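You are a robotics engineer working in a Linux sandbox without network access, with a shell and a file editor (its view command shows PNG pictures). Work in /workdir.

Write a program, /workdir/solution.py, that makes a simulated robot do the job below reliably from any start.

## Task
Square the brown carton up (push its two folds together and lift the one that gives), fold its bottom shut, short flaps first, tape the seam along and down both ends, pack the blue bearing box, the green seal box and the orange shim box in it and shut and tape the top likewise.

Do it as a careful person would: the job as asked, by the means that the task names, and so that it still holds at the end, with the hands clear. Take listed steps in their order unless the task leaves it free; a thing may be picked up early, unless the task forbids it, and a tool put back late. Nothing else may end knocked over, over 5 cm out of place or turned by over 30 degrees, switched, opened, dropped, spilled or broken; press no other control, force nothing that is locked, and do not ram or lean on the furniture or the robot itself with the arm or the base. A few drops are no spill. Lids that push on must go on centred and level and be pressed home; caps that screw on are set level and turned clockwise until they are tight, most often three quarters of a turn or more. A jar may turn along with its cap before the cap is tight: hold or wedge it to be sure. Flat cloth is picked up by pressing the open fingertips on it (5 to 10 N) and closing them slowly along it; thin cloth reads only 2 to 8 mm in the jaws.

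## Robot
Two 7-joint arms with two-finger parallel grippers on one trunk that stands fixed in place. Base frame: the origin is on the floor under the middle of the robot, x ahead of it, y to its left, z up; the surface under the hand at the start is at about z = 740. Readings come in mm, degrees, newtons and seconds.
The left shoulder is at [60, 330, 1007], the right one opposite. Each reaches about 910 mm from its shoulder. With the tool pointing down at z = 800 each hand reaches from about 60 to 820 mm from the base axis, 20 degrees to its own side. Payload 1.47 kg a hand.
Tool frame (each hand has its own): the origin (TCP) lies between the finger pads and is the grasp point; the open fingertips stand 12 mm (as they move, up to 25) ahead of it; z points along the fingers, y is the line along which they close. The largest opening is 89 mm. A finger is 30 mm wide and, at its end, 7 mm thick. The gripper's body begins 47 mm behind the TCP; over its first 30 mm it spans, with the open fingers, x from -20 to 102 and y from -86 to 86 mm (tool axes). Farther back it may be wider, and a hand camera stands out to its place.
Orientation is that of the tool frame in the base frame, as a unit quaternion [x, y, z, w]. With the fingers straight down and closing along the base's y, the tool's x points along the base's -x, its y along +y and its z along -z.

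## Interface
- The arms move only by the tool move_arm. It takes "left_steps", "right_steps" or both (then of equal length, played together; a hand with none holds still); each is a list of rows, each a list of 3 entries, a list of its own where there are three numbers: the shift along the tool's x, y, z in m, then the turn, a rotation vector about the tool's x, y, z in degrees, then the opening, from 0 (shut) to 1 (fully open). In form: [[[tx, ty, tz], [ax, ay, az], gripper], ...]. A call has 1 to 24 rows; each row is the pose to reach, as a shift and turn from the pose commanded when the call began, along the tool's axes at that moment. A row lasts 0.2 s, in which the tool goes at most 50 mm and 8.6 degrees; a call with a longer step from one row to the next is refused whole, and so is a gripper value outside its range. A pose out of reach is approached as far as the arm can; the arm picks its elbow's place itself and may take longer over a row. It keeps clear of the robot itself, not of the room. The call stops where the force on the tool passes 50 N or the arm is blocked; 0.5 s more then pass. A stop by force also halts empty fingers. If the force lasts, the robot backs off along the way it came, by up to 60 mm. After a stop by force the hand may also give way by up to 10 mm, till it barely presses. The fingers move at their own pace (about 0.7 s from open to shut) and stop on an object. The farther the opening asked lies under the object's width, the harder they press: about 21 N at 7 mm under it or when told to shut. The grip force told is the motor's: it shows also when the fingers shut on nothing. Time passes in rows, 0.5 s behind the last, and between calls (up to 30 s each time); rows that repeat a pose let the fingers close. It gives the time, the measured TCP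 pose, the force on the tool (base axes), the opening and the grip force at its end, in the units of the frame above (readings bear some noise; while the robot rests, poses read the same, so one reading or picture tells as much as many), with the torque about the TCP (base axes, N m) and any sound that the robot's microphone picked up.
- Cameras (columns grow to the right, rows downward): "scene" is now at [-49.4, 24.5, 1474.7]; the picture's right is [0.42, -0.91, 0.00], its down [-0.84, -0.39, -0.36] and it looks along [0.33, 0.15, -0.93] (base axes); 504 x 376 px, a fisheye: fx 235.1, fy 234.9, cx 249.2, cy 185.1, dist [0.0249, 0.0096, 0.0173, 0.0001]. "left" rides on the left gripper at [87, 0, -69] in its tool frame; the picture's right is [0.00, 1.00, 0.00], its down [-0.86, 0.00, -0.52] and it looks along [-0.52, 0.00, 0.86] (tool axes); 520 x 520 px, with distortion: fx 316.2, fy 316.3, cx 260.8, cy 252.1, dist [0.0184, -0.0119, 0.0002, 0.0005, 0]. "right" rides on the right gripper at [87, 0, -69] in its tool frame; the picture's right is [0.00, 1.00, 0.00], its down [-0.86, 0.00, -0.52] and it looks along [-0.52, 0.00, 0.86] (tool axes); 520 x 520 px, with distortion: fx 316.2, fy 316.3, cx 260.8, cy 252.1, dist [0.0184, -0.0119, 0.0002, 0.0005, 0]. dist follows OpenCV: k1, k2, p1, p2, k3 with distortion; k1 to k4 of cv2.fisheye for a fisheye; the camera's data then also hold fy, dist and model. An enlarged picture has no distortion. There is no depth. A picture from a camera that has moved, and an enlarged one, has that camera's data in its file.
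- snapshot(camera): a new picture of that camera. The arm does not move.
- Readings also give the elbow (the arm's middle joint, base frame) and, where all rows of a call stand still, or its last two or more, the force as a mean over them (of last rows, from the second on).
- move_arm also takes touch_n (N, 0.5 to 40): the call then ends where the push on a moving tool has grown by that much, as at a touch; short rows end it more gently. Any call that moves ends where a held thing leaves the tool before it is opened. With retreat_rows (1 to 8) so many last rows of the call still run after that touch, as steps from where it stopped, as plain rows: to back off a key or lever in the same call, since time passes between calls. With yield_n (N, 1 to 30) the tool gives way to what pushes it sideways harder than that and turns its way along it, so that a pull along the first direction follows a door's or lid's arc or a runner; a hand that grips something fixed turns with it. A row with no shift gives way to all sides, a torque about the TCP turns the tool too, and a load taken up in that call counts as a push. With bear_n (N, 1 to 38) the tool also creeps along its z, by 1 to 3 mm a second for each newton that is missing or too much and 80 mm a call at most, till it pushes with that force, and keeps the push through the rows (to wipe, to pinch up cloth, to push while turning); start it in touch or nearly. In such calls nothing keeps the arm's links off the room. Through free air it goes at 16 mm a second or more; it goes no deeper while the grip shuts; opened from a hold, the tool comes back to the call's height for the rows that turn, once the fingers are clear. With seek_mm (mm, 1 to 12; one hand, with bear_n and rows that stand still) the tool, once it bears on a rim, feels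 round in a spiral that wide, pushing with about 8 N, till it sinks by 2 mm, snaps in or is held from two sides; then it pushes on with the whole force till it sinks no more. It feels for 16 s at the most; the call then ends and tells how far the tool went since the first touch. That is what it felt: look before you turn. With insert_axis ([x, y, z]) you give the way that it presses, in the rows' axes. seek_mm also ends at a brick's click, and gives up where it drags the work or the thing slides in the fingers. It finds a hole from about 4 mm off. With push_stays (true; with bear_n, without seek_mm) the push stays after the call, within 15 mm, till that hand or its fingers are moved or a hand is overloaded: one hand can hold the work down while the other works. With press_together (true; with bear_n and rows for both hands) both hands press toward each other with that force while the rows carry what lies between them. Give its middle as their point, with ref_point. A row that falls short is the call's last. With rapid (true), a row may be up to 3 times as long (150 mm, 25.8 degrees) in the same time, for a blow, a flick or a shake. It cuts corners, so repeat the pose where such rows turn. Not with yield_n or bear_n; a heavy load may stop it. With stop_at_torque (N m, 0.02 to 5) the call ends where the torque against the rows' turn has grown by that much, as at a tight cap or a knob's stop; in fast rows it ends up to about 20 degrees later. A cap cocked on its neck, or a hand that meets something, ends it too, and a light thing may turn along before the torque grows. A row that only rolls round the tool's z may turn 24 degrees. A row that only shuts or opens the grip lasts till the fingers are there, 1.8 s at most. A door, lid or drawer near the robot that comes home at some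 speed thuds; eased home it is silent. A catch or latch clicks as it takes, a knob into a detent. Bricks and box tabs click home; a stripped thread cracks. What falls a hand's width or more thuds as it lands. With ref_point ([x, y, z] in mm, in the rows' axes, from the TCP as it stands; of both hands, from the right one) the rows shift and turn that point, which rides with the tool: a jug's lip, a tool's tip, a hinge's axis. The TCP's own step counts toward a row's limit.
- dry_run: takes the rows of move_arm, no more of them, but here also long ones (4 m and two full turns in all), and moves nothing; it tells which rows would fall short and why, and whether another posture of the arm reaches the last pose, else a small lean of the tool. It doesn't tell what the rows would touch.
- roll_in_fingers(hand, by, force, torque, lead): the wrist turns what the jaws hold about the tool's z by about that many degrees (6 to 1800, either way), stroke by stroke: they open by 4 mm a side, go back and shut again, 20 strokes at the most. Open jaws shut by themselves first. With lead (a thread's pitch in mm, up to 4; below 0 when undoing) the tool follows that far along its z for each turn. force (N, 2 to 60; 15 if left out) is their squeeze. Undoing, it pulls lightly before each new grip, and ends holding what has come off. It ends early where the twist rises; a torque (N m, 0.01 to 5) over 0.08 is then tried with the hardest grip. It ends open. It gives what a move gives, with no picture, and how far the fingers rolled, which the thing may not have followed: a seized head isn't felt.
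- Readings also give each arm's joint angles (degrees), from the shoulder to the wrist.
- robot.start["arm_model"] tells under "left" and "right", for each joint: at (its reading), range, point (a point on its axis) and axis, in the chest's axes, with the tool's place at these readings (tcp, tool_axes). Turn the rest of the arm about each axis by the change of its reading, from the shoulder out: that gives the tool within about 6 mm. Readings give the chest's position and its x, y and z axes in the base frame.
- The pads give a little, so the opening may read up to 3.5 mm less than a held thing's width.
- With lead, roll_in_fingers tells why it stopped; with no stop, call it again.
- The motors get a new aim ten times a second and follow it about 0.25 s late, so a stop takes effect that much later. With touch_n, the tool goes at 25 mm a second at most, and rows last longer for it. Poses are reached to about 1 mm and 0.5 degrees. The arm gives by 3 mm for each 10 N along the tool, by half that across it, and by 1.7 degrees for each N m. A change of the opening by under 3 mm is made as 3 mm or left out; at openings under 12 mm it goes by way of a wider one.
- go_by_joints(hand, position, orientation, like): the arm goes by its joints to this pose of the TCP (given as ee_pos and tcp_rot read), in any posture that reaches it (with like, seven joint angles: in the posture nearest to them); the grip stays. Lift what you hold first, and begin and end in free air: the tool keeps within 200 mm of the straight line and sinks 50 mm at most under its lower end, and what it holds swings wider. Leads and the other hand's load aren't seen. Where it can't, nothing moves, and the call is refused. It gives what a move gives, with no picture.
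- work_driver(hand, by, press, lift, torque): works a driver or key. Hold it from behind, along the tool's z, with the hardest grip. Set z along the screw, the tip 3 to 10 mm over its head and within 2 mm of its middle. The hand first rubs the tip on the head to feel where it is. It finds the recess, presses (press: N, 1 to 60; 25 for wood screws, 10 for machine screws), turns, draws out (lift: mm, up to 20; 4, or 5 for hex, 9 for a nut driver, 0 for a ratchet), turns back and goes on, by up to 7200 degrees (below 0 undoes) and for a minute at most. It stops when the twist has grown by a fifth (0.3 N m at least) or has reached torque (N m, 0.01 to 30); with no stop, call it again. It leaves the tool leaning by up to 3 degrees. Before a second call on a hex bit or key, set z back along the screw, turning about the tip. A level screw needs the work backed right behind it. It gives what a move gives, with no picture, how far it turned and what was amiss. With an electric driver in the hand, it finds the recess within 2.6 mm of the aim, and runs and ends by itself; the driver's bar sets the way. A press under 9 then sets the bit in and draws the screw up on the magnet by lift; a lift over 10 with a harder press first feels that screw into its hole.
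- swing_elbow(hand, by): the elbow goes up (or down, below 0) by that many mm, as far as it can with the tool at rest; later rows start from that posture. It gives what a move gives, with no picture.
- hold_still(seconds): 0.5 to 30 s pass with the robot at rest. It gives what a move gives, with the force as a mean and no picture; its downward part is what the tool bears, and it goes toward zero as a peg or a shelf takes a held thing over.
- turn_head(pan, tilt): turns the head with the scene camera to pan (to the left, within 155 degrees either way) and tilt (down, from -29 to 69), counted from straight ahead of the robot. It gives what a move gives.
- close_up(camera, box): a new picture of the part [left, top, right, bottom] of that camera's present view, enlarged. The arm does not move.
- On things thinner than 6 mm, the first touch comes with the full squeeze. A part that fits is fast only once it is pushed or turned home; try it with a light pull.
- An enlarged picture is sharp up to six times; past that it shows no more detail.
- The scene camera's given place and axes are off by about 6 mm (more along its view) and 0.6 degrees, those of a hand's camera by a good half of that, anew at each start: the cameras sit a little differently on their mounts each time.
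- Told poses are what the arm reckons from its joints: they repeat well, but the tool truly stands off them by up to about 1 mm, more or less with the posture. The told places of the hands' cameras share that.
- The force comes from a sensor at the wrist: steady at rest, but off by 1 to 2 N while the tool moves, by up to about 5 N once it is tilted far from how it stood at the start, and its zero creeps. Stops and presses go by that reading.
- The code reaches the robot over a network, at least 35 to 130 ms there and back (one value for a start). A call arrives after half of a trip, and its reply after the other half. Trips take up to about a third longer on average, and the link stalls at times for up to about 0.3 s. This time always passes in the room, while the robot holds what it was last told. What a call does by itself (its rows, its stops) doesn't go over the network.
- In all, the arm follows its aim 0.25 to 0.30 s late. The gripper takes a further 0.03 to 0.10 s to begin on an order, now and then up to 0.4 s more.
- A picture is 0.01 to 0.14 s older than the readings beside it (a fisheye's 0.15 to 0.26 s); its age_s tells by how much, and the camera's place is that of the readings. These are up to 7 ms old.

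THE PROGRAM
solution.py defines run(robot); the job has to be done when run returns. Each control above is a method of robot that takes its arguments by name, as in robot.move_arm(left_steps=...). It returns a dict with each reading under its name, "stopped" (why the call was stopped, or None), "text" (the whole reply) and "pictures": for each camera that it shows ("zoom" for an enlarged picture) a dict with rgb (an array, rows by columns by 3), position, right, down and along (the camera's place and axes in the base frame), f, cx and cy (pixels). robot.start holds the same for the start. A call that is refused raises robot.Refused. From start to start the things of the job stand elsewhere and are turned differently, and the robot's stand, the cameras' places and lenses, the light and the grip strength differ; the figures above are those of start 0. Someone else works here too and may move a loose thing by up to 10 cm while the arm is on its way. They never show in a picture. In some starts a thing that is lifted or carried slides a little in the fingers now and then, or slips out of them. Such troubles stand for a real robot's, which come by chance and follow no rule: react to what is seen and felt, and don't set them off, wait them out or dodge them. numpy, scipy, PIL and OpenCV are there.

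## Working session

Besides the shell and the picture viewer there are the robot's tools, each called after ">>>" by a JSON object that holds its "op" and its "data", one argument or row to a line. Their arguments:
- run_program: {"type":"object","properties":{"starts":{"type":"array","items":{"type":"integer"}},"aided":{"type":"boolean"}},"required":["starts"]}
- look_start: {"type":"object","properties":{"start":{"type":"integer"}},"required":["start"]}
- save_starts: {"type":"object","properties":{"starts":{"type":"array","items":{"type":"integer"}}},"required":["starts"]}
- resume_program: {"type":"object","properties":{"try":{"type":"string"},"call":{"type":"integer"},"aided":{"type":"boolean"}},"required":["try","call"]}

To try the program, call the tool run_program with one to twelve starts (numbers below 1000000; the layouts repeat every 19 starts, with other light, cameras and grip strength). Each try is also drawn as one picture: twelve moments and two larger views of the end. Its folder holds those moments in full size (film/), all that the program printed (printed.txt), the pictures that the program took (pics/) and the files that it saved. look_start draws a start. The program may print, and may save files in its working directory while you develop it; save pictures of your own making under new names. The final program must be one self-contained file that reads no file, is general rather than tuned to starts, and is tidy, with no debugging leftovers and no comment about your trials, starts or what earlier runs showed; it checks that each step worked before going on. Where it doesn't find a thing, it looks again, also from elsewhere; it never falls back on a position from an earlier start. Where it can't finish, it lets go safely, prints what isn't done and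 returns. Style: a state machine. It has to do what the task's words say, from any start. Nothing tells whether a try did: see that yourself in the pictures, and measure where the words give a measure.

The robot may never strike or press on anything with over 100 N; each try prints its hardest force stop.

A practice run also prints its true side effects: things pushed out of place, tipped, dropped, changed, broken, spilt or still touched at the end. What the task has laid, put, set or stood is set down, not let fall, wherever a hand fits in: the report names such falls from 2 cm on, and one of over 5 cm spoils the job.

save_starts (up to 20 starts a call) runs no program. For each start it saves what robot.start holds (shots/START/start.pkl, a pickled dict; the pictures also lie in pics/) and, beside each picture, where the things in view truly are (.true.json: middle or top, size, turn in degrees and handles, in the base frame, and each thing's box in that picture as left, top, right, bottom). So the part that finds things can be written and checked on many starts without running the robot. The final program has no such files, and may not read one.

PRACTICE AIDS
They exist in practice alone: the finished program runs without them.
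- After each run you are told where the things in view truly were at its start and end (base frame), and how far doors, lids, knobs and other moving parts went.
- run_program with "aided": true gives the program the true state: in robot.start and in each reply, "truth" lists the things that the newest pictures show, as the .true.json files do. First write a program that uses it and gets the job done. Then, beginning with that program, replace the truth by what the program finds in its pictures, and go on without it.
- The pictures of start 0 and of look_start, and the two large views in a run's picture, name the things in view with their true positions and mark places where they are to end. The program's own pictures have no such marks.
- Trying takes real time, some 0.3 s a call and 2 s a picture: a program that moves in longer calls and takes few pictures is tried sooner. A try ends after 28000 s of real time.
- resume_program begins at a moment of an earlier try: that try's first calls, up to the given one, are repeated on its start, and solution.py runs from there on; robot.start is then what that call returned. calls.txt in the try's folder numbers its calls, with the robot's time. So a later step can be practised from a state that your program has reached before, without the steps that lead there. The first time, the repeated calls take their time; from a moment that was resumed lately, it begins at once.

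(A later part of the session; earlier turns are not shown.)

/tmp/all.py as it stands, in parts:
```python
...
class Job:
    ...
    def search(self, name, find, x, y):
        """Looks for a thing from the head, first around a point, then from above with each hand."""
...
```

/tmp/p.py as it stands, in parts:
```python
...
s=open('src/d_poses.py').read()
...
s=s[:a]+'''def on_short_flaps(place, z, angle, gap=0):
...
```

```bash
cd /workdir && for f in runs/048_start{1,2,5,6}/log.txt runs/052*/log.txt; do python3 - $f <<'E'
import sys,re
L=open(sys.argv[1]).read().split('\n')
for i,l in enumerate(L):
    if 'STATE tape' in l:
        o=[]
        for x in L[i+1:]:
            if 'STATE' in x: break
            m=re.search(r'mo r\(\d+,-?\d+,(\d+)\).*\)\s+(.*)$',x)
            if m: o.append((m[1],''.join(w[0] for w in m[2].replace(',','').split())))
        print(sys.argv[1][5:17],l.split()[3][:3],' '.join(f'{z}{s}' for z,s in o[1:6]),'..',sum(s.count('r') for z,s in o),'..',' '.join(f'{z}{s}' for z,s in o[-9:]))
E
done; cat /tmp/m.py
```

```text
048_start1/l bot 986r 986 1008r 1029r 1063r .. 15 .. 1055 1040 1025r 1025 1025 1007r 1007 989r 1032s
048_start1/l top 913r 913sr 935sr 957r 988r .. 17 .. 946 946r 946 946 946 946 929r 911sr 953s
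048_start2/l bot 986r 986 986 1008r 1029r .. 16 .. 1024 1024r 1025 1025r 1025 1007r 1007 989 1031s
048_start2/l top 914 914r 915 936r 937 .. 16 .. 945 945r 946 946 946 946 928r 911sr 954s
048_start5/l bot 985r 1007r 1028r 1061r 1088 .. 16 .. 1037 1023 1023r 1023 1023 1024 1005r 987r 1029s
048_start5/l top 912r 912 934r 955r 988r .. 17 .. 980 964 950 950r 950 950 932r 914rsr 956s
048_start6/l bot 987r 987 987 1009r 1031r .. 16 .. 1039 1025 1025 1025r 1026 1026 1007r 989r 1033s
048_start6/l top 916 916r 916 938r 959r .. 16 .. 946 946 946r 946 946 946 928r 911sr 955s
052_start13/ bot 990 991r 992 991 1014r .. 17 .. 1045 1044 1044 1043 1035 1023r 1004r 986r 1031s
052_start13/ top 913rsr 913 935sr 956r 989r .. 14 .. 972 972 971 971 967 963 942 923 957
052_start13/ top 913r 914sr 936sr 957r 989r .. 18 .. 971 972 970 970 961r 950r 931 913rsr 956s
052_start14/ bot 988r 988 988 1011r 1032r .. 16 .. 1042 1042 1032r 1022 1021r 1021 1003 986r 1028s
052_start14/ top 914 914r 914 915sr 937sr .. 18 .. 971 970 969 969 959r 948 930r 912rsr 955s
052_start15/ bot 989 989r 990 1012r 1033r .. 16 .. 1048 1044 1044 1043 1034r 1022r 1004 986r 1030s
052_start15/ top 915 916r 916 938r 959r .. 18 .. 972 969 968 967 958r 946r 928r 910sr 954rs
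052_start18/ bot 986 986r 986 1009r 1030r .. 16 .. 1042 1041 1040 1033 1020r 1021 1002r 984r 1027s
052_start18/ top 915r 915 937r 958r 990r .. 17 .. 974 968 968 968 959 947r 929r 911rsr 955s
052_start2/l bot 990r 990 1012r 1013 1033r .. 15 .. 1045 1045 1036 1024r 1024 1024 1006r 988 1032s
052_start2/l top 915 916 916r 916sr 938sr .. 17 .. 969 960 948r 948 948 930r 930 913sr 958s
052_start6/l bot 987r 988 1010r 1031r 1063r .. 15 .. 1045 1044 1044 1034 1024r 1006 1006 988r 1030s
052_start6/l top 914 914r 914 936r 957r .. 18 .. 969 968 958r 947r 947 947 929r 911sr 955s
052_start7/l bot 990r 990 990 1012r 1033r .. 16 .. 1047 1046 1046 1036 1025r 1024 1007r 990 1032s
052_start7/l top 913r 913sr 912 935sr 956r .. 18 .. 972 972 970 970 966 949r 932r 914rsr 956s
052_start8/l bot 985 985 1006r 1028r 1063r .. 15 .. 1046 1044 1044 1044 1036 1023r 1005 987r 1030s
052_start8/l top 913r 935r 956r 989r 1015 .. 17 .. 973 973 971 971 964r 951 933r 915rsr 957s
exec(open('/workdir/dev/pic.py').read())
ims=[]
for run,l,r,pl,top in(('040','217_left','218_right',Place(499,-30,-59),914),('041','215_left','216_right',Place(498,-28,-59),914),('043','419_left','420_right',Place(500,-34,-59),840)):
    for n,e in((l,-1),(r,1)):
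        v=hand(run,n); ys=np.arange(-85,85,.5); zs=top-np.arange(-10,110,.5)
        P=posed(block([e*114],ys,zs),(pl.x,pl.y,0,pl.yaw)); px=v.project(P).reshape(len(ys),len(zs),2).transpose(1,0,2)
        im=cv2.remap(v.rgb,px.astype(np.float32),None,cv2.INTER_LINEAR).astype(float); im=np.clip(im*110/np.median(im),0,255).astype(np.uint8).copy()
        for d in range(0,101,10): cv2.line(im,(0,20+2*d),(30 if d%50 else 70,20+2*d),(0,255,0),1)
        ims.append(im)
show([ims[i] for i in(0,2,4,1,3,5)],3,k=1.3)
```

```bash
cd /workdir && cp -r src /tmp/src_052 && wc -l src/*.py && cat src/e_job.py | sed -n 1,330p
```

```text
  383 src/a_base.py
  131 src/b_view.py
  219 src/c_sight.py
  231 src/d_poses.py
  718 src/e_job.py
 1682 total


class Roller:
    """Guides the gun's roller over the seam's line.  Points are (along, up, tilt) from the middle of the top."""

    def __init__(self, body, place, top, held):
        self.body, self.place, self.top, self.held = body, place, top, held
        self.weight = body.force("right")
        self.point = GUN_READY
        self.shift = np.zeros(3)        # by how much the carton was felt to lie elsewhere

    def move(self, *points, **options):
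        self.point = points[-1]
        poses = [taping(self.place, self.top, self.held, *(point + self.shift)) for point in points]
        return self.body.move(right=poses, **options)

    def roll(self, *point, facing, least, step=5):
        """Rolls on to a point of a face that leans by `facing` from the top, and bears there with `least` N."""
        normal = UP * cos(facing) - heading(self.place.yaw) * sin(facing)
        give = 0.35 + 0.8 * sin(point[2] - facing) ** 2      # mm to the N
        for _ in range(8):
            self.move(point, step=step, turn=4, dwell=2)
            felt = (self.body.force("right") - self.weight) @ normal
            self.shift += np.array([sin(facing), cos(facing), 0]) * np.clip((felt - least - 2.5) * give, -2.5, 4)
            if felt > least:
                return
        raise Trouble("the roller does not reach the carton")

    def roll_off(self, start, up, tilt):
        """Rolls on till the roller drops over the end of the top, and takes that as the end's place."""
        for along in range(start, start + 45, 4):
            self.move((along, up, tilt), step=4, dwell=2)
            if (self.body.force("right") - self.weight)[2] < 2.5:
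                self.shift[0] += along - (LENGTH / 2 + 10)
                return
        raise Trouble("the end of the carton is not felt")

    def come_off(self):
        along, up, tilt = self.point
        self.shift[:] = 0
        self.move((math.copysign(160, along), up, min(tilt, 36)) if up < 5 else (along, 36, tilt), step=8)

    def go_back(self):
        along, _, tilt = self.point
        self.move((along, 36, tilt), *(point for point in ((100, 36, 20), (-60, 36, 5)) if point[0] < along), GUN_READY)
        self.body.swivel("right", READY_POSTURE)


# ---------------------------------------------------------------- the job

# The carton's shapes in the order of the job, each with the state that goes on from it and the side being shut.
Stage = namedtuple("Stage", "state side solids")
STAGES = [Stage("align", "bottom", FLAT), Stage("stand", "bottom", LYING),
          Stage("fold_short", "bottom", standing(HINGE["bottom"], 0, 0)),
          Stage("fold_long", "bottom", standing(HINGE["bottom"], 90, 0)),
          Stage("turn_to_gun", "bottom", standing(HINGE["bottom"], 90, 50)),
          Stage("check_tape", "bottom", standing(HINGE["bottom"], 90, 90)),
          Stage("set_on_bottom", "top", ON_ITS_SIDE),
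          Stage("pack", "top", standing(HINGE["top"], 0, 0)),
          Stage("fold_long", "top", standing(HINGE["top"], 90, 0)),
          Stage("turn_to_gun", "top", standing(HINGE["top"], 90, 50)),
          Stage("check_tape", "top", standing(HINGE["top"], 90, 90))]
ROLLS_OVER = ("stand", "check_tape", "set_on_bottom")      # from these it may also tip into the next shape by itself
# After trouble a state is begun again, unless another one is named here.
FALL_BACK = {"clear": "find_boxes", "square": "stand", "hold_flaps": "turn_to_gun", "lift_gun": "park_gun",
             "tape": "park_gun", "lay_gun_down": "park_gun", "turn_upright": "check_tape"}


class Job:
    """Each state looks, acts, checks, and returns the name of the next state."""

    def __init__(self, robot):
        self.body = Body(robot)
        self.eyes = Eyes(self.body)
        self.side = "bottom"        # the side of the carton that is being shut
        self.home = None            # where the carton is worked on
        self.flat = self.carton = self.gun = self.gun_home = None
        self.gun_lost = False       # whether it has to be searched for
        self.boxes = {}             # those on the table
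        self.packed = {}            # those seen in the carton
        self.views = []             # the newest pictures of the carton from its two ends
        self.roller = None          # while the gun is at the carton
        self.tape_whole = False     # whether the tape was last laid in one piece
        self.way_back = []          # poses on which the hand that holds something can lay it down

    @property
    def top(self):
        return HINGE[self.side] + 2

    # ---- looking

    def search(self, name, find, x, y):
        """Looks for a thing from the head, first around a point, then from above with each hand."""
        self.lift_hands(1000 if self.carton else 900)
        self.body.prepare_both([PARK])
        for spot in ((x, y), (540, 230), (520, -90), (570, -450)):
            found = find(self.eyes.scene(*spot))
            if found:
                return found
        for hand, y in (("left", 280), ("left", 40), ("right", -200), ("right", -450)):
            self.body.prepare(**{hand: [overhead(580, y, 1080)]})
            found = find(self.eyes.hand(hand))
            self.body.prepare_both([PARK])
            if found:
                return found
        raise Trouble(f"the {name} is nowhere to be seen")

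    def box_on_table(self, view, colour):
        return find_box(view, colour, lambda point: apart(point, self.gun) > 150)

    def search_box(self, colour):
        self.boxes[colour] = self.search(f"{colour} box", lambda view: self.box_on_table(view, colour), 540, 230)

    def see_packed(self):
        """Looks into the carton from above."""
        self.lift_hands(985)
        self.body.prepare(right=[PARK[1]], left=[overhead(self.carton.x, self.carton.y, 1000)])
        view, floor = self.eyes.hand("left", slack=2), Box(*self.carton, (LENGTH, WIDTH))
        for colour in BOX_SIZES:
            box = find_box(view, colour, lambda point: gap(Box(*point, 0, (0, 0)), floor) < 0, least=0.25)
            if box:
                self.packed[colour] = box
                self.boxes.pop(colour, None)

    def match_carton(self, stages, place):
        """(stage, place) that fits the hands' pictures best, the first stage in doubt; or (None, None)."""
        self.views = [self.eyes.hand(hand, slack=4) for hand in HANDS]
        sights = [(view, view.mask("brown")) for view in self.views]
        around = [Place(place.x + x, place.y + y, place.yaw + turn)
                  for x in range(-100, 101, 50) for y in range(-100, 101, 50) for turn in (-25, 0, 25)]
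        for starts, span, least in (([place], (24, 24, 0, 9), 0.55), (around, (30, 30, 0, 14), 0.45)):
            fits = [(stage, *best_fit(sights, stage.solids, starts, span)) for stage in stages]
            stage, found, quality = max(fits, key=lambda fit: fit[2] + 0.05 * (fit[0] is stages[0]))
            if quality > least:
                return stage, found
        return None, None

    def see_flat(self):
        for _ in range(3):
            expected = self.flat
            self.body.prepare_both([at_ends(expected._replace(yaw=-90), 200, 950)])
            self.flat = self.match_carton(STAGES[:1], expected)[1] or self.search("carton", find_flat, *expected[:2])
            if apart(self.flat, expected) < 30:
                return self.flat
        raise Trouble("the flat carton does not stay where it is seen")

    def see_carton(self, state):
        """Where the erected carton is.  If it isn't in the shape for a state, the job goes on from the one it has."""
        i = [stage[:2] for stage in STAGES].index((state, self.side))
        stages = STAGES[i:i + 2] + STAGES[i - 1:i]
        for _ in range(3):
            expected = self.carton
            self.body.prepare_both([at_ends(expected, 213, self.top + 98)])
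            stage, found = self.match_carton(stages, expected)
            self.carton = found or self.search(
                "carton", lambda view: find_erected(view, [stage.solids for stage in stages], expected), *expected[:2])
            if stage is STAGES[0]:
                self.flat, self.carton = found, None
                raise Redirect("align")
            if found and apart(found, expected) < 30:
                if stage is stages[0] or (stage is not stages[-1] and state not in ROLLS_OVER):
                    return found
                self.side = stage.side
                raise Redirect(stage.state)
        raise Trouble("the carton does not stay where it is seen")

    def see_gun(self, way):
        """The right hand comes to hover over the gun, ready for way(gun), a list of poses from the grip on."""
        for _ in range(4):
            if self.gun_lost:
                self.gun, self.gun_lost = self.search("tape gun", find_gun, *self.gun[:2]), False
            expected, path = self.gun, way(self.gun)
            self.body.prepare(right=hovering(path[0]) + path)
            found = find_gun(self.eyes.hand("right"), expected.rest)
            self.gun, self.gun_lost = found or expected, found is None
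            if found and found.rest == expected.rest and near(found, expected, 25, 25):
                return found
        raise Trouble("the tape gun does not stay where it is seen")

    # ---- shared moves

    def lift_hands(self, z=1000):
        low = {hand: [raised(pose, z - pose.p[2])] for hand, pose in self.body.pose.items() if pose.p[2] < z - 5}
        if low:
            self.body.move(**low)

    def grasp(self, hand, pose, opening, width, name):
        """The open fingers go down round a thing, gently, and close on it."""
        body = self.body
        body.move(**{hand: [raised(pose, 45)._replace(grip=opening)]}, step=30, dwell=1)
        if body.move(**{hand: [pose._replace(grip=opening)]}, step=5, touch=5):
            raise Trouble(f"a finger touched down beside the {name}")
        body.set_grip(hand, pose.grip)
        if not width - 5 < body.width(hand) < width + 3:
            body.set_grip(hand, min(1, (max(width, body.width(hand)) + 12) / FULL_OPENING))
            raise Trouble(f"the fingers did not close on the {name}")
        body.holds[hand], self.way_back = body.width(hand), []

    def release(self, hand, grip):
        self.body.holds[hand] = False
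        self.body.set_grip(hand, grip)

    # ---- the carton

    def clamp_and_carry(self, goal, heights, turn=False, lift=6):
        """Both hands clamp the end walls and take the carton to a place; a turn rolls it over by a quarter."""
        start, body = self.carton, self.body

        def hold(f, squeeze, up=0):
            z = heights[0] * cos(90 * f) + heights[1] * sin(90 * f) if turn else heights[0]
            return clamping(between(start, goal, f), TABLE + z + up, 90 * f - 45 if turn else 0, squeeze)

        come, way = [hold(0, -50, 60), hold(0, -25)], [hold(f, 4, lift) for f in np.linspace(0, 1, 13 if turn else 7)]
        z = max(body.pose["left"].p[2], 950)
        body.prepare_both([at_ends(start, 213, z)] + come + way + [hold(1, -55, 60), at_ends(goal, 213, z)])
        body.approach_both(come)
        body.both([hold(0, -7)], step=10)
        body.both([hold(0, 4)], step=2.5, dwell=2)
        clamped = (body.force("right") - body.force("left")) @ heading(start.yaw) > 2
        if clamped:
            body.both(way, step=12)
            body.both([hold(1, 4)], step=3, dwell=1)
            self.carton = goal
        body.both([hold(clamped, -10)], step=3)
        body.both([hold(clamped, -35), hold(clamped, -55, 60)], step=25)
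        self.lift_hands(950)
        if not clamped:
            raise Trouble("the hands did not get hold of the carton")

    def carry(self, goal):
        self.clamp_and_carry(goal, [HINGE[self.side] - TABLE - (48 if self.side == "bottom" else 35)], lift=4)

    def bring_to(self, goal, mm, degrees):
        """True if the standing carton is at a place already; else it is carried there."""
        if near(self.carton, goal, mm, degrees):
            return True
        self.carry(goal)
        return False

    def bring_to_gun(self):
        """On a slant before the robot the right arm can draw the gun over the carton."""
        return self.bring_to(Place(self.home.x, -28, -60), 10, 3)

    def fold(self, poses, angles, springs_to, seconds):
        """Pushes a pair of flaps in and holds them till their creases set.  Returns the angle that was reached."""
        place, z, body = self.carton, HINGE[self.side], self.body
        close, u = poses(place, z, 0, 20), heading(place.yaw)
        come = [[pose._replace(p=pose.p - d * 130) for pose, d in zip(close, (u, -u))], close]
        push = {angle: poses(place, z, angle) for angle in angles}
        body.prepare_both([at_ends(place, 213, z + 100)] + come + list(push.values()))
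        body.approach_both(come)
        body.both(list(push.values()), step=8, touch=14)
        reached = min(angles, key=lambda angle: body.off("left", push[angle][0]))
        body.call("hold_still", seconds=seconds if reached > springs_to else 0.5)
        felt = min(np.linalg.norm(body.force(hand)) for hand in HANDS)
        leave = [poses(place, z, angle, 3) for angle in angles[::-1] if springs_to <= angle <= reached] or [close]
        body.both(leave, step=10)
        body.both([both_raised(leave[-1], 70)], step=25)
        if felt < 1:
            raise Trouble("a flap was not felt")
        return reached

    # ---- the small boxes

    def flat_home(self):
        return self.home._replace(y=self.home.y - FRONT_TO_MIDDLE)

    def work_area(self):
        """Footprints that the carton and the low parts of the hands will cover."""
        way = drag_path(self.flat, self.flat_home()) if self.flat else []
        return [Box(self.home.x, -60, 0, (290, 440))] + [Box(*on, (FLAT_LENGTH + 30, FLAT_WIDTH + 30)) for on in way]

    def boxes_in_the_way(self):
        return [colour for colour, box in self.boxes.items() if any(gap(box, area) < 0 for area in self.work_area())]

    def free_slot(self, colour, grip):
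        """The nearest place for a box that is well clear of the work and of the other boxes."""
        box, others = self.boxes[colour], [other for name, other in self.boxes.items() if name != colour]
        areas = self.work_area()
        slots = [Box(x, y, -grip.turn, box.size) for x in range(460, 651, 10) for y in range(220, 381, 10)]
        for slot in sorted(slots, key=lambda slot: 0.5 * apart(slot, box) + apart(slot, (560, 240))):
            if all(gap(slot, other) > 28 for other in others) and all(gap(slot, area) > 12 for area in areas):
                return slot
        raise Trouble(f"there is no free place for the {colour} box")

    def box_way(self, colour, grips, onward):
        """The first grip that has room and that the arm can follow through, with its poses, or None."""
        box = self.boxes[colour]
        others = [other for name, other in self.boxes.items() if name != colour]
        others += [Box(*self.flat, (FLAT_LENGTH, FLAT_WIDTH))] if self.flat and box.size[2] < 28 else []
        for grip in sorted(grips, key=lambda grip: abs(grip.lean) - min(8, finger_room(box, grip, others))):
            if finger_room(box, grip, others) > 1 and not (self.carton and hand_room(box, grip, self.carton) < 0):
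                pose = on_box(box, grip, TABLE, FULL_OPENING)
                path = [above(pose, 985), above(pose, 890), raised(pose, 45), pose] + onward(box, grip)
                path.append(above(path[-1], 985))
                if self.body.plan("left", path)[0] < 10:
                    return grip, path
        return None

    def take_box(self, colour, grips, onward):
        """Grips a box; returns the grip, or None if none of these will do."""
        for _ in range(4):
            expected, way = self.boxes[colour], self.box_way(colour, grips(self.boxes[colour]), onward)
            if way is None:
                return None
            grip, path = way
            self.body.prepare(left=path)
            self.body.move(left=path[1:2], dwell=1)
            box = self.box_on_table(self.eyes.hand("left"), colour)
            if box is None:
                self.search_box(colour)
                continue
            period = 90 if box.size[0] == box.size[1] else 180
            box = self.boxes[colour] = box._replace(yaw=expected.yaw + wrap(box.yaw - expected.yaw, period))
            if box.size == expected.size and near(box, expected, 15, 12):
                pose = on_box(box, grip, TABLE)
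                self.grasp("left", pose, on_box(box, grip, TABLE, 11).grip, across(box, grip), f"{colour} box")
                self.way_back = [above(pose, 985), pose]
                return grip
            self.body.move(left=path[:1])
        raise Trouble(f"the {colour} box does not stay where it is seen")

    def set_down(self, pose, spare, early=12):
        """Lowers the held box till it stands, which it may do so many mm early, and lets go."""
        self.body.move(left=[raised(pose, -6)], step=5, touch=4)
        if self.body.pose["left"].p[2] > pose.p[2] + early:
            raise Trouble("the box met something on its way down")
        self.release("left", min(1, (self.body.width("left") + spare) / FULL_OPENING))

    def move_box(self, colour):
```

```bash
cd /workdir && cat src/e_job.py | sed -n 330,720p
```

```text
    def move_box(self, colour):
        """Sets a box on a free place; False if it can't be gripped as things lie."""
        def grips(_):
            return [Grip(turn, 0, lean) for turn in (0, 180, 90, 270) for lean in (0, 20, -20)]

        def onward(box, grip):
            end = on_box(self.free_slot(colour, grip), grip, TABLE)
            return [raised(on_box(box, grip, TABLE), 46), raised(end, 46), raised(end, 10), end]

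        grip = self.take_box(colour, grips, onward)
        if grip is None:
            return False
        path, slot = onward(self.boxes[colour], grip), self.free_slot(colour, grip)
        self.body.move(left=path[:-1], step=25)
        self.boxes[colour], self.way_back = slot, [path[1], path[-1]]
        self.set_down(path[-1], 14)
        self.body.move(left=[above(self.body.pose["left"], 890)], dwell=1)
        self.boxes[colour] = self.box_on_table(self.eyes.hand("left"), colour) or slot
        self.body.move(left=[above(self.body.pose["left"], 985)])
        return True

    def pack_box(self, colour, goal, free):
        """Sets a box at a place in the carton, or on what lies there; False if it can't be gripped for that."""
        def grips(box):
            step = 90 if box.size[0] == box.size[1] else 180
            return [Grip(turn, PACKING[colour][3], 0) for turn in range(0, 360, step)]

        def onward(box, grip):
            end = on_box(Box(goal.x, goal.y, goal.yaw - grip.turn, box.size), grip, TABLE + 2 * CARD)
            return [above(on_box(box, grip, TABLE), 965), above(end, 965), end]

        grip = self.take_box(colour, grips, onward)
        if grip is None:
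            return False
        path = onward(self.boxes[colour], grip)
        self.body.move(left=path[:-1], step=30, dwell=1)
        self.way_back = [path[1]] + self.way_back
        self.set_down(path[-1], 8, early=12 if free else 45)
        self.body.move(left=[above(self.body.pose["left"], 985)], step=20)
        return True

    # ---- the tape gun

    def slide_gun(self, goal):
        """True if the gun lies at a place already; else it is slid there, or first tipped over if it has fallen."""
        def way(gun):
            if gun.rest == HUB_UP:
                return sliding(gun, goal)
            ways = [tipping(gun, turn) for turn in (0, -30, 30, -60, 60, -90, 90)]
            return next((way for way in ways if self.body.plan("right", hovering(way[0]) + way)[0] < 10), ways[0])

        start = self.see_gun(way)
        if start.rest == HUB_UP and near(start, goal, 15, 8):
            return True
        path = way(start)
        self.grasp("right", path[0], 0.6, HANDLE_WIDTH + 2, "tape gun")
        self.gun_home = self.gun_home or start
        self.gun, self.gun_lost = goal, True
        self.body.move(right=path[1:], step=20, turn=6, dwell=1)
        self.put_gun_down()
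        self.gun_lost = start.rest != HUB_UP
        return False

    def put_gun_down(self):
        body = self.body
        if self.roller:
            self.roller.come_off()
            body.move(left=[raised(body.pose["left"], 40), beside_seam(self.carton, self.top)])
            self.roller.go_back()
            self.roller = None
        if self.way_back:
            nearest = min(range(len(self.way_back)), key=lambda i: body.off("right", self.way_back[i]))
            body.move(right=self.way_back[nearest:], dwell=1)
        self.release("right", 0.5)
        clear = backed(body.pose["right"], 60)
        body.move(right=[clear, raised(clear, 155)])

    # ---- states

    def survey(self):
        self.eyes.aim_head(0, 50)
        self.gun = self.search("tape gun", find_gun, 570, -450)
        rough = self.search("carton", find_flat, 520, -90)
        depth = free_depth(self.eyes.scene(650, -50))
        for colour in BOX_SIZES:
            self.search_box(colour)
        self.body.prepare(left=[overhead(660, 130, 1075)], right=[overhead(660, -300, 1075)])
        self.flat = self.match_carton(STAGES[:1], rough)[1] or rough
        error = at(rough, 0) - at(self.flat, 0)
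        if np.linalg.norm(error) < 35:
            self.eyes.scene_error += error
            depth -= error[0]
            for colour, box in self.boxes.items():
                self.boxes[colour] = box._replace(x=box.x - error[0], y=box.y - error[1])
        self.home = Place(min(495, depth - 165), -30, -90)
        return "park_gun"

    def park_gun(self):
        """Slides the gun out of the carton's way, to where it is best lifted from."""
        if not self.slide_gun(GUN_STAND):
            return "park_gun"
        self.gun_home = self.gun_home or self.gun
        if self.carton is None:
            return "clear"
        return "check_tape" if self.tape_whole else "turn_to_gun"

    def find_boxes(self):
        for colour in BOX_SIZES:
            self.search_box(colour)
        return "clear"

    def clear(self):
        """Moves the boxes that are in the way."""
        blocking = sorted(self.boxes_in_the_way(), key=lambda colour: -self.boxes[colour].y)
        if not blocking:
            return "align"
        if not any(map(self.move_box, blocking + [colour for colour in self.boxes if colour not in blocking])):
            raise Trouble("a box that is in the way can't be gripped")
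        return "clear"

    def align(self):
        """Drags the flat carton, pressed under the fingertips, to lie square before the robot."""
        flat, goal, body = self.see_flat(), self.flat_home(), self.body
        turn = wrap(goal.yaw - flat.yaw)
        if self.boxes_in_the_way():
            return "clear"
        if near(flat, goal, 15, 5):
            return "square"
        way = drag_path(flat, goal)[:1 + int(6 * min(1, 48 / max(1, abs(turn))))]
        skew = -90 - (way[0].yaw + way[-1].yaw) / 2
        lines = [place._replace(yaw=place.yaw + skew) for place in way]
        body.prepare_both([pressing(lines[0], 930), *(pressing(line, TABLE) for line in lines),
                           pressing(lines[-1], 930)])
        body.both([pressing(lines[0], TABLE + 60)])
        body.approach_both([pressing(lines[0], TABLE + 14)])
        for z in (4, 2.5, 1, -0.5, -2):
            body.both([pressing(lines[0], TABLE + z)], step=4, dwell=2)
            if min(body.force(hand)[2] for hand in HANDS) > 6:
                break
        body.both([pressing(line, TABLE + z) for line in lines[1:]], step=12, turn=4, dwell=1)
        self.flat = way[-1]
        body.both([pressing(lines[-1], TABLE + 20)], step=8)
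        self.lift_hands(930)
        return "align"

    def square(self):
        """Pushes the folds together, lifts the one that gives, and bends the creases well past square."""
        flat, body, u = self.flat, self.body, heading(self.flat.yaw)
        place = self.carton = Place(*(at(flat, 0) - u * FRONT_TO_MIDDLE)[:2], flat.yaw)
        outside = squaring(place, 2, -9)
        rising = [squaring(place, *step) for step in ((5, 11), (8, 11), (12, 11), (16, 11), (20, 9))]
        lifting = [squaring(place, *step) for step in ((25, 6), (30, 4), (35, 3), (40, 2))]
        bending = [squaring(place, angle, 2, np.interp(angle, [40, 90, 135], [0, 25, 53]))
                   for angle in np.linspace(45, 134, 12)]
        easing = [squaring(place, angle, 2, np.interp(angle, [95, 128], [4, 44]))
                  for angle in (128, 120, 112, 104, 98, 95)]
        body.prepare_both([at_ends(flat, 200, 950), outside] + lifting + bending + easing)
        body.both([both_raised(outside, 60)])
        body.approach_both([both_raised(outside, 3)])
        body.both([outside], step=3)
        body.both([squaring(place, 2, 11)], step=3, dwell=2)
        if (body.force("right") - body.force("left")) @ u < 8:
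            body.both([outside], step=5)
            raise Trouble("the carton's folds were not felt")
        body.both(rising, step=5)
        body.both(lifting, step=7)
        body.both(bending, step=12, turn=4, dwell=12)
        body.both(easing, step=12, turn=4, dwell=2)
        left, right = easing[-1]
        body.move(left=[left._replace(p=left.p - u * 9)], step=2)
        body.move(left=[left._replace(p=left.p - u * 30 + UP * 20)], step=4,
                  right=[right._replace(p=right.p + u * out + UP * up) for out, up in ((8, 10), (30, 20))])
        self.lift_hands(950)
        return "stand"

    def stand(self):
        """Turns the squared carton bottom up."""
        self.see_carton("stand")
        self.flat = None
        self.clamp_and_carry(self.home, (WIDTH / 2, FLAT_WIDTH / 2), turn=True, lift=10)
        return "fold_short"

    def fold_short(self):
        """Folds the short flaps far down inside, so that they spring back no further than level."""
        state = "fold_short" if self.side == "bottom" else "pack"
        self.see_carton(state)
        if not self.bring_to(self.home, 40, 15):
            return state
        if self.fold(on_short_flaps, np.linspace(0, 152, 13), springs_to=60, seconds=18) < 120:
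            raise Trouble("a short flap met something")
        return "fold_long"

    def fold_long(self):
        """Folds the long flaps; if they catch on the short ones' edges, those are folded again."""
        self.see_carton("fold_long")
        if not self.bring_to(self.home, 40, 15):
            return "fold_long"
        if self.fold(on_long_flaps, np.linspace(0, 94, 11), springs_to=25, seconds=3) > 70:
            return "turn_to_gun"
        self.see_carton("fold_long")
        self.fold(on_short_flaps, np.linspace(0, 152, 13), springs_to=60, seconds=30)
        return "fold_long"

    def turn_to_gun(self):
        self.see_carton("turn_to_gun")
        return "hold_flaps" if self.bring_to_gun() else "turn_to_gun"

    def hold_flaps(self):
        """The left hand presses both long flaps shut."""
        place, top, body, self.tape_whole = self.carton, self.top, self.body, False
        press = [on_seam(place, top, *step) for step in ((50, 0.75), (30, 0.75), (15, 0.65), (3, 0.55), (-6, 0.55))]
        aside = beside_seam(place, top)
        body.prepare(left=[on_seam(place, top, 90, 0.75), press[-1], aside, beside_seam(place, top, 70, 58, -7), aside])
        if body.move(left=press, step=4, dwell=2, touch=20) or body.force("left")[2] < 2:
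            raise Trouble("the flaps were not felt to shut under the left hand")
        return "lift_gun"

    def lift_gun(self):
        body, lift = self.body, gun_lift()
        found = self.see_gun(lambda gun: [on_gun(gun)] + lift)
        if found.rest != HUB_UP or not near(found, GUN_STAND, 40, 20):
            raise Trouble("the tape gun has left its stand")
        if body.force("left")[2] < 2:
            raise Trouble("the left hand no longer holds the flaps")
        self.grasp("right", on_gun(found), 0.5, HANDLE_WIDTH, "tape gun")
        first = handle_in_jaws(self.eyes.hand("right"), body.measured("right"))
        body.move(right=lift[:1], step=20, turn=6)
        self.gun, self.gun_lost, self.way_back = GUN_STAND, True, lift[::-1]
        body.call("swing_elbow", hand="right", by=200)
        body.move(right=lift[1:] + [taping(self.carton, self.top, GUN_GRIP, *GUN_READY)])
        body.swivel("right", READY_POSTURE)
        now = handle_in_jaws(self.eyes.hand("right"), body.measured("right"))
        slip = np.zeros(3) if first is None or now is None else now - first
        self.roller = Roller(body, self.carton, self.top, GUN_GRIP + slip)
        return "tape"

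    def tape(self):
        """Draws the gun up one end, along the seam and down the other end, and cuts the tape by tipping it."""
        place, top, body, roller = self.carton, self.top, self.body, self.roller
        body.heard = ""
        roller.move((-150, 40, -30), (-150, -LEG, -40), (-135, -LEG, -40))
        roller.roll(-119, -LEG, -40, facing=-90, least=5.5, step=4)
        roller.roll(-119, -25, -40, facing=-90, least=5)
        roller.move((-119, -4, -40), step=5)
        if "rip" not in body.heard:
            raise Trouble("the tape does not take hold")
        body.heard = ""
        roller.move((-121, 5, -30), step=3)
        roller.roll(-118, 10, -18, facing=-30, least=1.5, step=3)
        roller.roll(-109, 11, -8, facing=0, least=5)
        roller.shift[0] = 0
        for point in ((-64, 11, 4), (-27, 11, 9)):
            roller.roll(*point, facing=0, least=5)
        body.move(left=[on_seam(place, top, 9, 0.55)], step=4)
        body.move(left=[on_seam(place, top, 60, 0.55, along=85), beside_seam(place, top)])
        roller.roll(-25, 10, 9, facing=0, least=5)
        for point in ((8, 10, 14), (40, 10, 20), (68, 10, 32), (86, 10, 43)):
            roller.roll(*point, facing=0, least=5, step=8)
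        roller.roll(96, 10, 55, facing=0, least=5, step=4)
        body.move(left=[beside_seam(place, top, 70, 98, 50), beside_seam(place, top, 70, 58, 15)])
        body.move(left=[beside_seam(place, top, 70, 58, -7)], step=4, dwell=2)
        roller.roll(100, 10, 57, facing=0, least=5, step=4)
        roller.roll_off(108, 9, 58)
        roller.move((122, 0, 58), step=4)
        for up in (-12, -30):
            roller.roll(115, up, 58, facing=90, least=5.2, step=4)
        whole, body.heard = "snap" not in body.heard, ""
        roller.roll(115, -LEG, 58, facing=90, least=5.2, step=4)
        roller.move((121, -LEG, 50), (122, -LEG, 36), turn=2, dwell=3)
        self.tape_whole = whole and "snap" in body.heard
        return "lay_gun_down"

    def lay_gun_down(self):
        self.put_gun_down()
        self.gun_lost = False
        return "check_tape"

    def check_tape(self):
        place = self.see_carton("check_tape")
        if self.tape_whole and all(taped(view, place, self.top, end) for view, end in zip(self.views, (-1, 1))):
            return "turn_upright" if self.side == "bottom" else "return_gun"
        print(f"check_tape: the {self.side} needs another strip")
        return "hold_flaps" if self.bring_to_gun() else "check_tape"

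    def turn_upright(self):
        """Squares the carton to the robot again and rolls it onto its side."""
        if self.bring_to(self.home, 25, 8):
            self.clamp_and_carry(self.home, (FLAT_WIDTH / 2, WIDTH / 2), turn=True, lift=10)
            self.side = "top"
            return "set_on_bottom"
        self.see_carton("check_tape")
        return "turn_upright"

    def set_on_bottom(self):
        self.see_carton("set_on_bottom")
        self.clamp_and_carry(self.home, (WIDTH / 2, WALL / 2 + 6), turn=True, lift=10)
        return "pack"

    def pack(self):
        """Sets the next box into the carton."""
        self.see_carton("pack")
        if not self.bring_to(self.home, 40, 15):
            return "pack"
        self.see_packed()
        colour = next((colour for colour in PACKING if colour not in self.packed), None)
        if colour is None:
            return "fold_short"
        goals, free = packing_places(colour, self.boxes[colour].size, self.carton, self.packed.values())
        if any(self.pack_box(colour, goal, free) for goal in goals):
            return "pack"
        if not self.move_box(colour):
            self.carry(self.home._replace(y=self.home.y - 100))
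            if not self.move_box(colour):
                raise Trouble(f"the {colour} box can't be gripped")
        return "pack"

    def return_gun(self):
        self.lift_hands()
        self.body.prepare(left=[PARK[0]])
        return "hands_clear" if self.slide_gun(self.gun_home) else "return_gun"

    def hands_clear(self):
        self.lift_hands()
        self.body.prepare_both([PARK])
        return "done"

    # ---- after trouble

    def let_go(self):
        """Lays down what a hand holds and takes both hands up out of the way."""
        body = self.body
        if body.holds["left"]:
            body.move(left=[above(body.pose["left"], self.way_back[0].p[2])], step=20)
            body.move(left=self.way_back[:-1] + [raised(self.way_back[-1], 45)], step=30)
            self.set_down(self.way_back[-1], 14)
        if body.holds["right"]:
            self.put_gun_down()
        self.roller = None
        for hand, pose in list(body.pose.items()):
            if pose.p[2] < 1000:
                body.move(**{hand: [backed(pose, 40)]}, step=10)
        self.lift_hands()


def work(job, state):
    """Runs the states from one on; returns the one that could not be got through, or None."""
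    effort = Counter()
    while state != "done":
        effort[state, job.side] += 1
        if effort[state, job.side] > (4 if state == "tape" else 14):
            return state
        try:
            state = getattr(job, state)()
        except Redirect as redirect:
            state = redirect.args[0]
        except Trouble as trouble:
            print(f"{state}: {trouble}")
            effort[state, job.side] += state != "tape"
            if not let_go(job) and any(job.body.holds.values()):
                return state
            state = FALL_BACK.get(state, state)
    return None


def let_go(job):
    for _ in range(3):
        try:
            job.let_go()
            return True
        except Trouble as trouble:
            print(f"letting go: {trouble}")
    return False


def finish(job, state):
    stuck = work(job, state)
    if stuck is None:
        print("Done: the carton is packed and taped.")
        return
    let_go(job)
    print(f"Not done: the job stopped at '{stuck}' on the carton's {job.side}; packed: {list(job.packed) or 'nothing'}.")
    if any(job.body.holds.values()):
        print("Not done: a hand still holds what it could not lay down.")
    elif job.gun_home and stuck != "return_gun" and work(job, "return_gun"):
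        print("Not done: the tape gun is not back in its place.")


def run(robot):
    finish(Job(robot), "survey")
```

```bash
cd /workdir && cat src/d_poses.py
```

```text
# ---------------------------------------------------------------- poses of the hands

PARK = (Pose(np.array([440.0, 250.0, 1120.0]), axes(-UP, heading(0)), 1),
        Pose(np.array([430.0, -400.0, 1150.0]), axes(-UP, heading(0)), 1))
HINGE = {"bottom": TABLE + FLAP + WALL, "top": TABLE + WALL + 2}     # of the upper flaps, while that side is up
FRONT_TO_MIDDLE = 75.0      # along the flat carton, from the wall that stays on the table to its middle


def drawn_in(hand, pose):
    """A pose, drawn level toward the shoulder where the arm would not reach it."""
    out = (backed(pose, 200).p - SHOULDERS[hand]) * (1, 1, 0)
    return pose._replace(p=pose.p - unit(out) * max(0, np.linalg.norm(out) - 640))


def overhead(x, y, z):
    """The hand's camera looks straight down at a point."""
    return Pose(np.array([x - 40.0, y, z]), leaning(heading(180), -31), 1)


def at_ends(place, reach, z):
    """Both hands stand off the carton's ends and look at it."""
    u = heading(place.yaw)
    return [drawn_in(hand, Pose(at(place, z) - d * reach, leaning(d, 20), 1)) for hand, d in zip(HANDS, (u, -u))]


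def pressing(place, z):
    """Both hands' fingertips on the flat carton, on a line through its middle."""
    u = heading(place.yaw)
    return [tips_on(at(place, z) - d * 95, UP, leaning(d, 12), 0.35) for d in (u, -u)]


def squaring(place, opened, squeeze, rocked=0):
    """The fingertips on the two folds while the walls are opened, and the whole carton rocked, by these angles."""
    u, rise = heading(place.yaw), opened - rocked
    pivot = at(place, TABLE + CARD) + u * 110
    high = np.interp(opened, [20, 70], [0, 1])
    left = pivot + 220 * (UP * sin(rocked) - u * cos(rocked)) - (1 - high) * UP * 0.9 - high * u * 3
    right = pivot + 150 * (UP * sin(rise) + u * cos(rise)) + high * (u * 3 - UP * 6)
    return [edge_at(left + u * squeeze, leaning(u, max(6, rise - 62)), 0.55),
            edge_at(right - u * squeeze, leaning(-u, 6), 0.55)]


def clamping(place, z, roll, squeeze):
    """The open fingertips on the middles of both end walls."""
    u, up = heading(place.yaw), UP * cos(roll) + heading(place.yaw + 90) * sin(roll)
    return [edge_at(at(place, z) - d * (LENGTH / 2 - squeeze), axes(d * sin(32) - up * cos(32), -d), 0.8)
            for d in (u, -u)]


def on_flap(hinge, inward, angle, radius, R, grip, gap):
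    """The fingertips on the outside of a flap that is folded in by an angle."""
    normal, along = UP * sin(angle) - inward * cos(angle), inward * sin(angle) + UP * cos(angle)
    return tips_on(hinge + along * radius, normal, R, grip, gap + CARD / 2)


def on_short_flaps(place, z, angle, gap=0):
    """As the flaps give, the fingertips slide down them, so that they don't lift the carton."""
    u, lean = heading(place.yaw), np.interp(angle, [0, 60, 135, 170], [25, 18, 8, 0])
    middle, radius = at(place, z - SHORT_HINGE_DROP), np.interp(angle, [0, 60, 110], [58, 48, 50])
    return [on_flap(middle - d * (LENGTH - CARD) / 2, d, angle, radius, leaning(d, lean), 0.3, gap) for d in (u, -u)]


def on_long_flaps(place, z, angle, gap=0):
    """The hands stand on a slant to each other, with the fingertips' touching corners in line."""
    lean, radius = np.interp(angle, [0, 60], [8, 22]), np.interp(angle, [0, 20, 40, 60, 94], [66, 58, 52, 51, 56])
    return [on_flap(at(place, z) - heading(yaw) * (WIDTH - CARD) / 2 - heading(yaw + 90) * 4, heading(yaw), angle,
                    radius, leaning(heading(yaw + 45), lean), 0, gap) for yaw in (place.yaw - 90, place.yaw + 90)]


def on_seam(place, top, up, grip, along=55):
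    """The left fingers astride the seam, past its middle."""
    u = heading(place.yaw)
    return tips_on(at(place, top + up) - u * along, UP, leaning(u, 25), grip)


def beside_seam(place, top, along=200, out=120, up=90):
    """The left fingers over the far long flap, clear of the gun; by default, drawn aside from the carton."""
    point = at(place, top + up) - heading(place.yaw) * along + heading(place.yaw + 90) * out
    return tips_on(point, UP, leaning(-heading(place.yaw + 110), 26), 0.5)


def both_raised(pair, by):
    return [raised(pose, by) for pose in pair]


# ---------------------------------------------------------------- the small boxes

GRIP_DEPTH = 14.0
# In the order of packing: the box's middle and the camera's bearing in the carton's axes, and how far toward
# the camera the fingers take the box.  The hand fits into the carton only on a slant.
PACKING = {"green": (-56, -21, 42, 19), "orange": (61, -26, 135, 19), "blue": (11, 27, -52, 12)}
Grip = namedtuple("Grip", "turn offset lean")     # the camera stands `turn` degrees from the box's length


def extent(box, yaw):
    return (box.size[0] * abs(cos(yaw - box.yaw)) + box.size[1] * abs(sin(yaw - box.yaw))) / 2


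def gap(a, b):
    """The room between two footprints; below zero where they overlap."""
    return max(abs((at(a, 0) - at(b, 0)) @ heading(yaw)) - extent(a, yaw) - extent(b, yaw)
               for yaw in (a.yaw, a.yaw + 90, b.yaw, b.yaw + 90))


def across(box, grip):
    return box.size[0] if grip.turn % 180 else box.size[1]


def on_box(box, grip, floor, spare=None):
    """The hand on a box that stands on `floor`: gripping it, or with so many mm to spare."""
    toward, width = heading(box.yaw + grip.turn), across(box, grip)
    z = floor + box.size[2] - GRIP_DEPTH + 15 * abs(sin(grip.lean))
    pose = tips_at(at(box, z) + toward * grip.offset, leaning(-toward, grip.lean), width / FULL_OPENING)
    return pose._replace(grip=min(1, (width + (-8 if spare is None else spare)) / FULL_OPENING))


def finger_room(box, grip, others):
    """The least room that the open fingers have beside other things."""
    yaw = box.yaw + grip.turn
    middles = [at(box, 0) + heading(yaw) * grip.offset + heading(yaw + side) * (across(box, grip) / 2 + 10)
               for side in (90, -90)]
    return min((gap(Box(*middle[:2], yaw, (32 + abs(grip.lean), 10)), other) for middle in middles for other in others),
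               default=math.inf)


def hand_room(box, grip, carton):
    """The room that the gripper's body and its camera have beside the standing carton."""
    middle = at(box, 0) + heading(box.yaw + grip.turn) * (grip.offset + 41 + 100 * sin(grip.lean))
    return gap(Box(*middle[:2], box.yaw + grip.turn, (122 + abs(grip.lean), 160)), Box(*carton, (LENGTH, WIDTH)))


def packing_places(colour, size, carton, inside):
    """(places for a box with the camera toward their yaw, as planned or mirrored; whether they are free)."""
    x, y, bearing, offset = PACKING[colour]
    boxes = [Box(*posed(np.array([[x * i, y * j, 0]]), on_table(carton))[0, :2],
                 carton.yaw + j * (bearing if i > 0 else 180 - bearing), size) for j in (1, -1) for i in (1, -1)]
    rooms = [min([0, finger_room(box, Grip(0, offset, 0), inside) + 5] + [gap(box, other) + 1 for other in inside])
             for box in boxes]
    return [box for box, room in zip(boxes, rooms) if room == max(rooms)], max(rooms) == 0


def above(pose, z):
    """The left hand at a height over a pose."""
    return drawn_in("left", raised(pose, z - pose.p[2]))


def drag_path(flat, goal):
    """Places on the flat carton's way; its far corner never swings out toward the leaflet."""
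    def depth(place):
        return extent(Box(*place, (FLAT_LENGTH, FLAT_WIDTH)), 0)
    shares = np.linspace(0, 1, 7)
    return [place._replace(x=place.x + depth(flat) * (1 - f) + depth(goal) * f - depth(place))
            for f, place in zip(shares, [between(flat, goal, f) for f in shares])]


# ---------------------------------------------------------------- the tape gun

GUN_STAND = Gun(590.0, -482.0, 60.0, HUB_UP)        # where it lies between uses
GUN_READY = (-190, 60, -35)                         # where its roller waits before the seam: along, up, tilt
READY_POSTURE = np.array([-4.0, 25, -20, 117, -62, -70, 74])    # from this one the elbow stays up all along the seam
LEG = 48.0                                  # how far the tape runs down each end
GUN_GRIP = np.array([0.0, 4.0, 7.0])        # the handle in the jaws: along x, along z, pitch
ROLLER_TO_GRIP = np.array([-183.0, -33.0, 0.0])     # toward the nose, away from the roll, along the roller


def on_gun(place, tilt=0):
    """The hand on the gun's handle, the camera over its tail; tilted, the gun stands on the rim of its roll."""
    nose = heading(place.yaw)
    turn = rotation(nose, -tilt)
    handle = posed(np.array([[-42.0, HANDLE_Y, max(GUN_MIDDLE * cos(tilt), 24 * cos(tilt) + 82 * sin(tilt))]]),
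                   on_table(place))[0]
    return Pose(handle + turn @ UP * GUN_GRIP[1], turn @ leaning(nose, GUN_GRIP[2]), 0)


def on_fallen_gun(gun, tipped=0):
    """The hand on the handle of a gun that does not lie hub up, and then tipped with it over its edge."""
    nose, turn = heading(gun.yaw), rotation(heading(gun.yaw), tipped)
    handle = posed(resting(np.array([[gun.rest.grip, HANDLE_Y, GUN_MIDDLE]]), gun.rest), on_table(gun))[0]
    handle[2] = max(handle[2], TABLE + 27) + GUN_GRIP[1]
    edge = at(gun, TABLE) + heading(gun.yaw + 90) * gun.rest.edge
    return Pose(edge + turn @ (handle - edge), turn @ axes(-UP, -nose), 0)


def reaching(pose):
    """A pose of the right hand, leant outward as far as the arm's reach calls for."""
    out = pose.p - SHOULDERS["right"]
    for angle in range(0, 36, 3):
        R = rotation(np.cross(out, UP), angle) @ pose.R
        if np.linalg.norm(out - R[:, 2] * 200) < 660:
            break
    return Pose(pose.p + UP * 0.3 * angle, R, pose.grip)


def sliding(start, goal):
    """The hand's way with the gun along the table: first off, then round.  It grips so as to spare the wrist."""
    guns = [Gun(*between(start, goal, f)[:2], between(start, goal, f * f).yaw, start.rest) for f in np.linspace(0, 1, 5)]
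    if start.rest != HUB_UP:
        return [reaching(on_fallen_gun(gun)) for gun in guns]
    if wrap(start.yaw - GUN_STAND.yaw) > 45:
        return [reaching(on_gun(gun)) for gun in guns]
    return [reaching(on_gun(gun)._replace(R=axes(-UP, heading(gun.yaw)))) for gun in guns]


def tipping(gun, turn):
    """The hand's way with a fallen gun: to a free place, turning it there, and over its edge."""
    goal = gun._replace(x=GUN_STAND.x - 50, y=GUN_STAND.y + 20, yaw=gun.yaw + turn)
    return sliding(gun, goal) + [on_fallen_gun(goal, gun.rest.tip * f) for f in (0.25, 0.5, 0.75, 1)]


def hovering(pose):
    """From high over a grip on the gun, where the camera sees it, down to that grip."""
    pose = pose._replace(grip=1)
    return [reaching(raised(pose._replace(p=pose.p + pose.R[:, 0] * 45), 210)), raised(pose, 45), pose]


def gun_lift():
    """From the gun's stand into the air.  The table bears it till its weight can no longer twist it in the jaws."""
    ahead = heading(GUN_STAND.yaw - 78)
    aloft = Pose(np.array([620.0, -440.0, 1020.0]), rotation(ahead, 80) @ axes(ahead, UP), 0)
    return [on_gun(GUN_STAND, tilt) for tilt in (0, 10, 20, 30, 40, 50, 62)] + [aloft]


def taping(place, top, held, along, up, tilt):
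    """The gun's roller at a point over the seam's line, its nose pointing down and by `tilt` backward."""
    way = -heading(place.yaw)
    nose, side = -UP * cos(tilt) - way * sin(tilt), way * cos(tilt) - UP * sin(tilt)
    gun = np.column_stack([nose, side, np.cross(nose, side)])
    tool = axes(np.array([sin(held[2]), 0, cos(held[2])]), np.array([-1.0, 0, 0]))
    return Pose(at(place, top + up) + way * along + gun @ (ROLLER_TO_GRIP - tool @ [held[0], 0, held[1]]), gun @ tool, 0)
```

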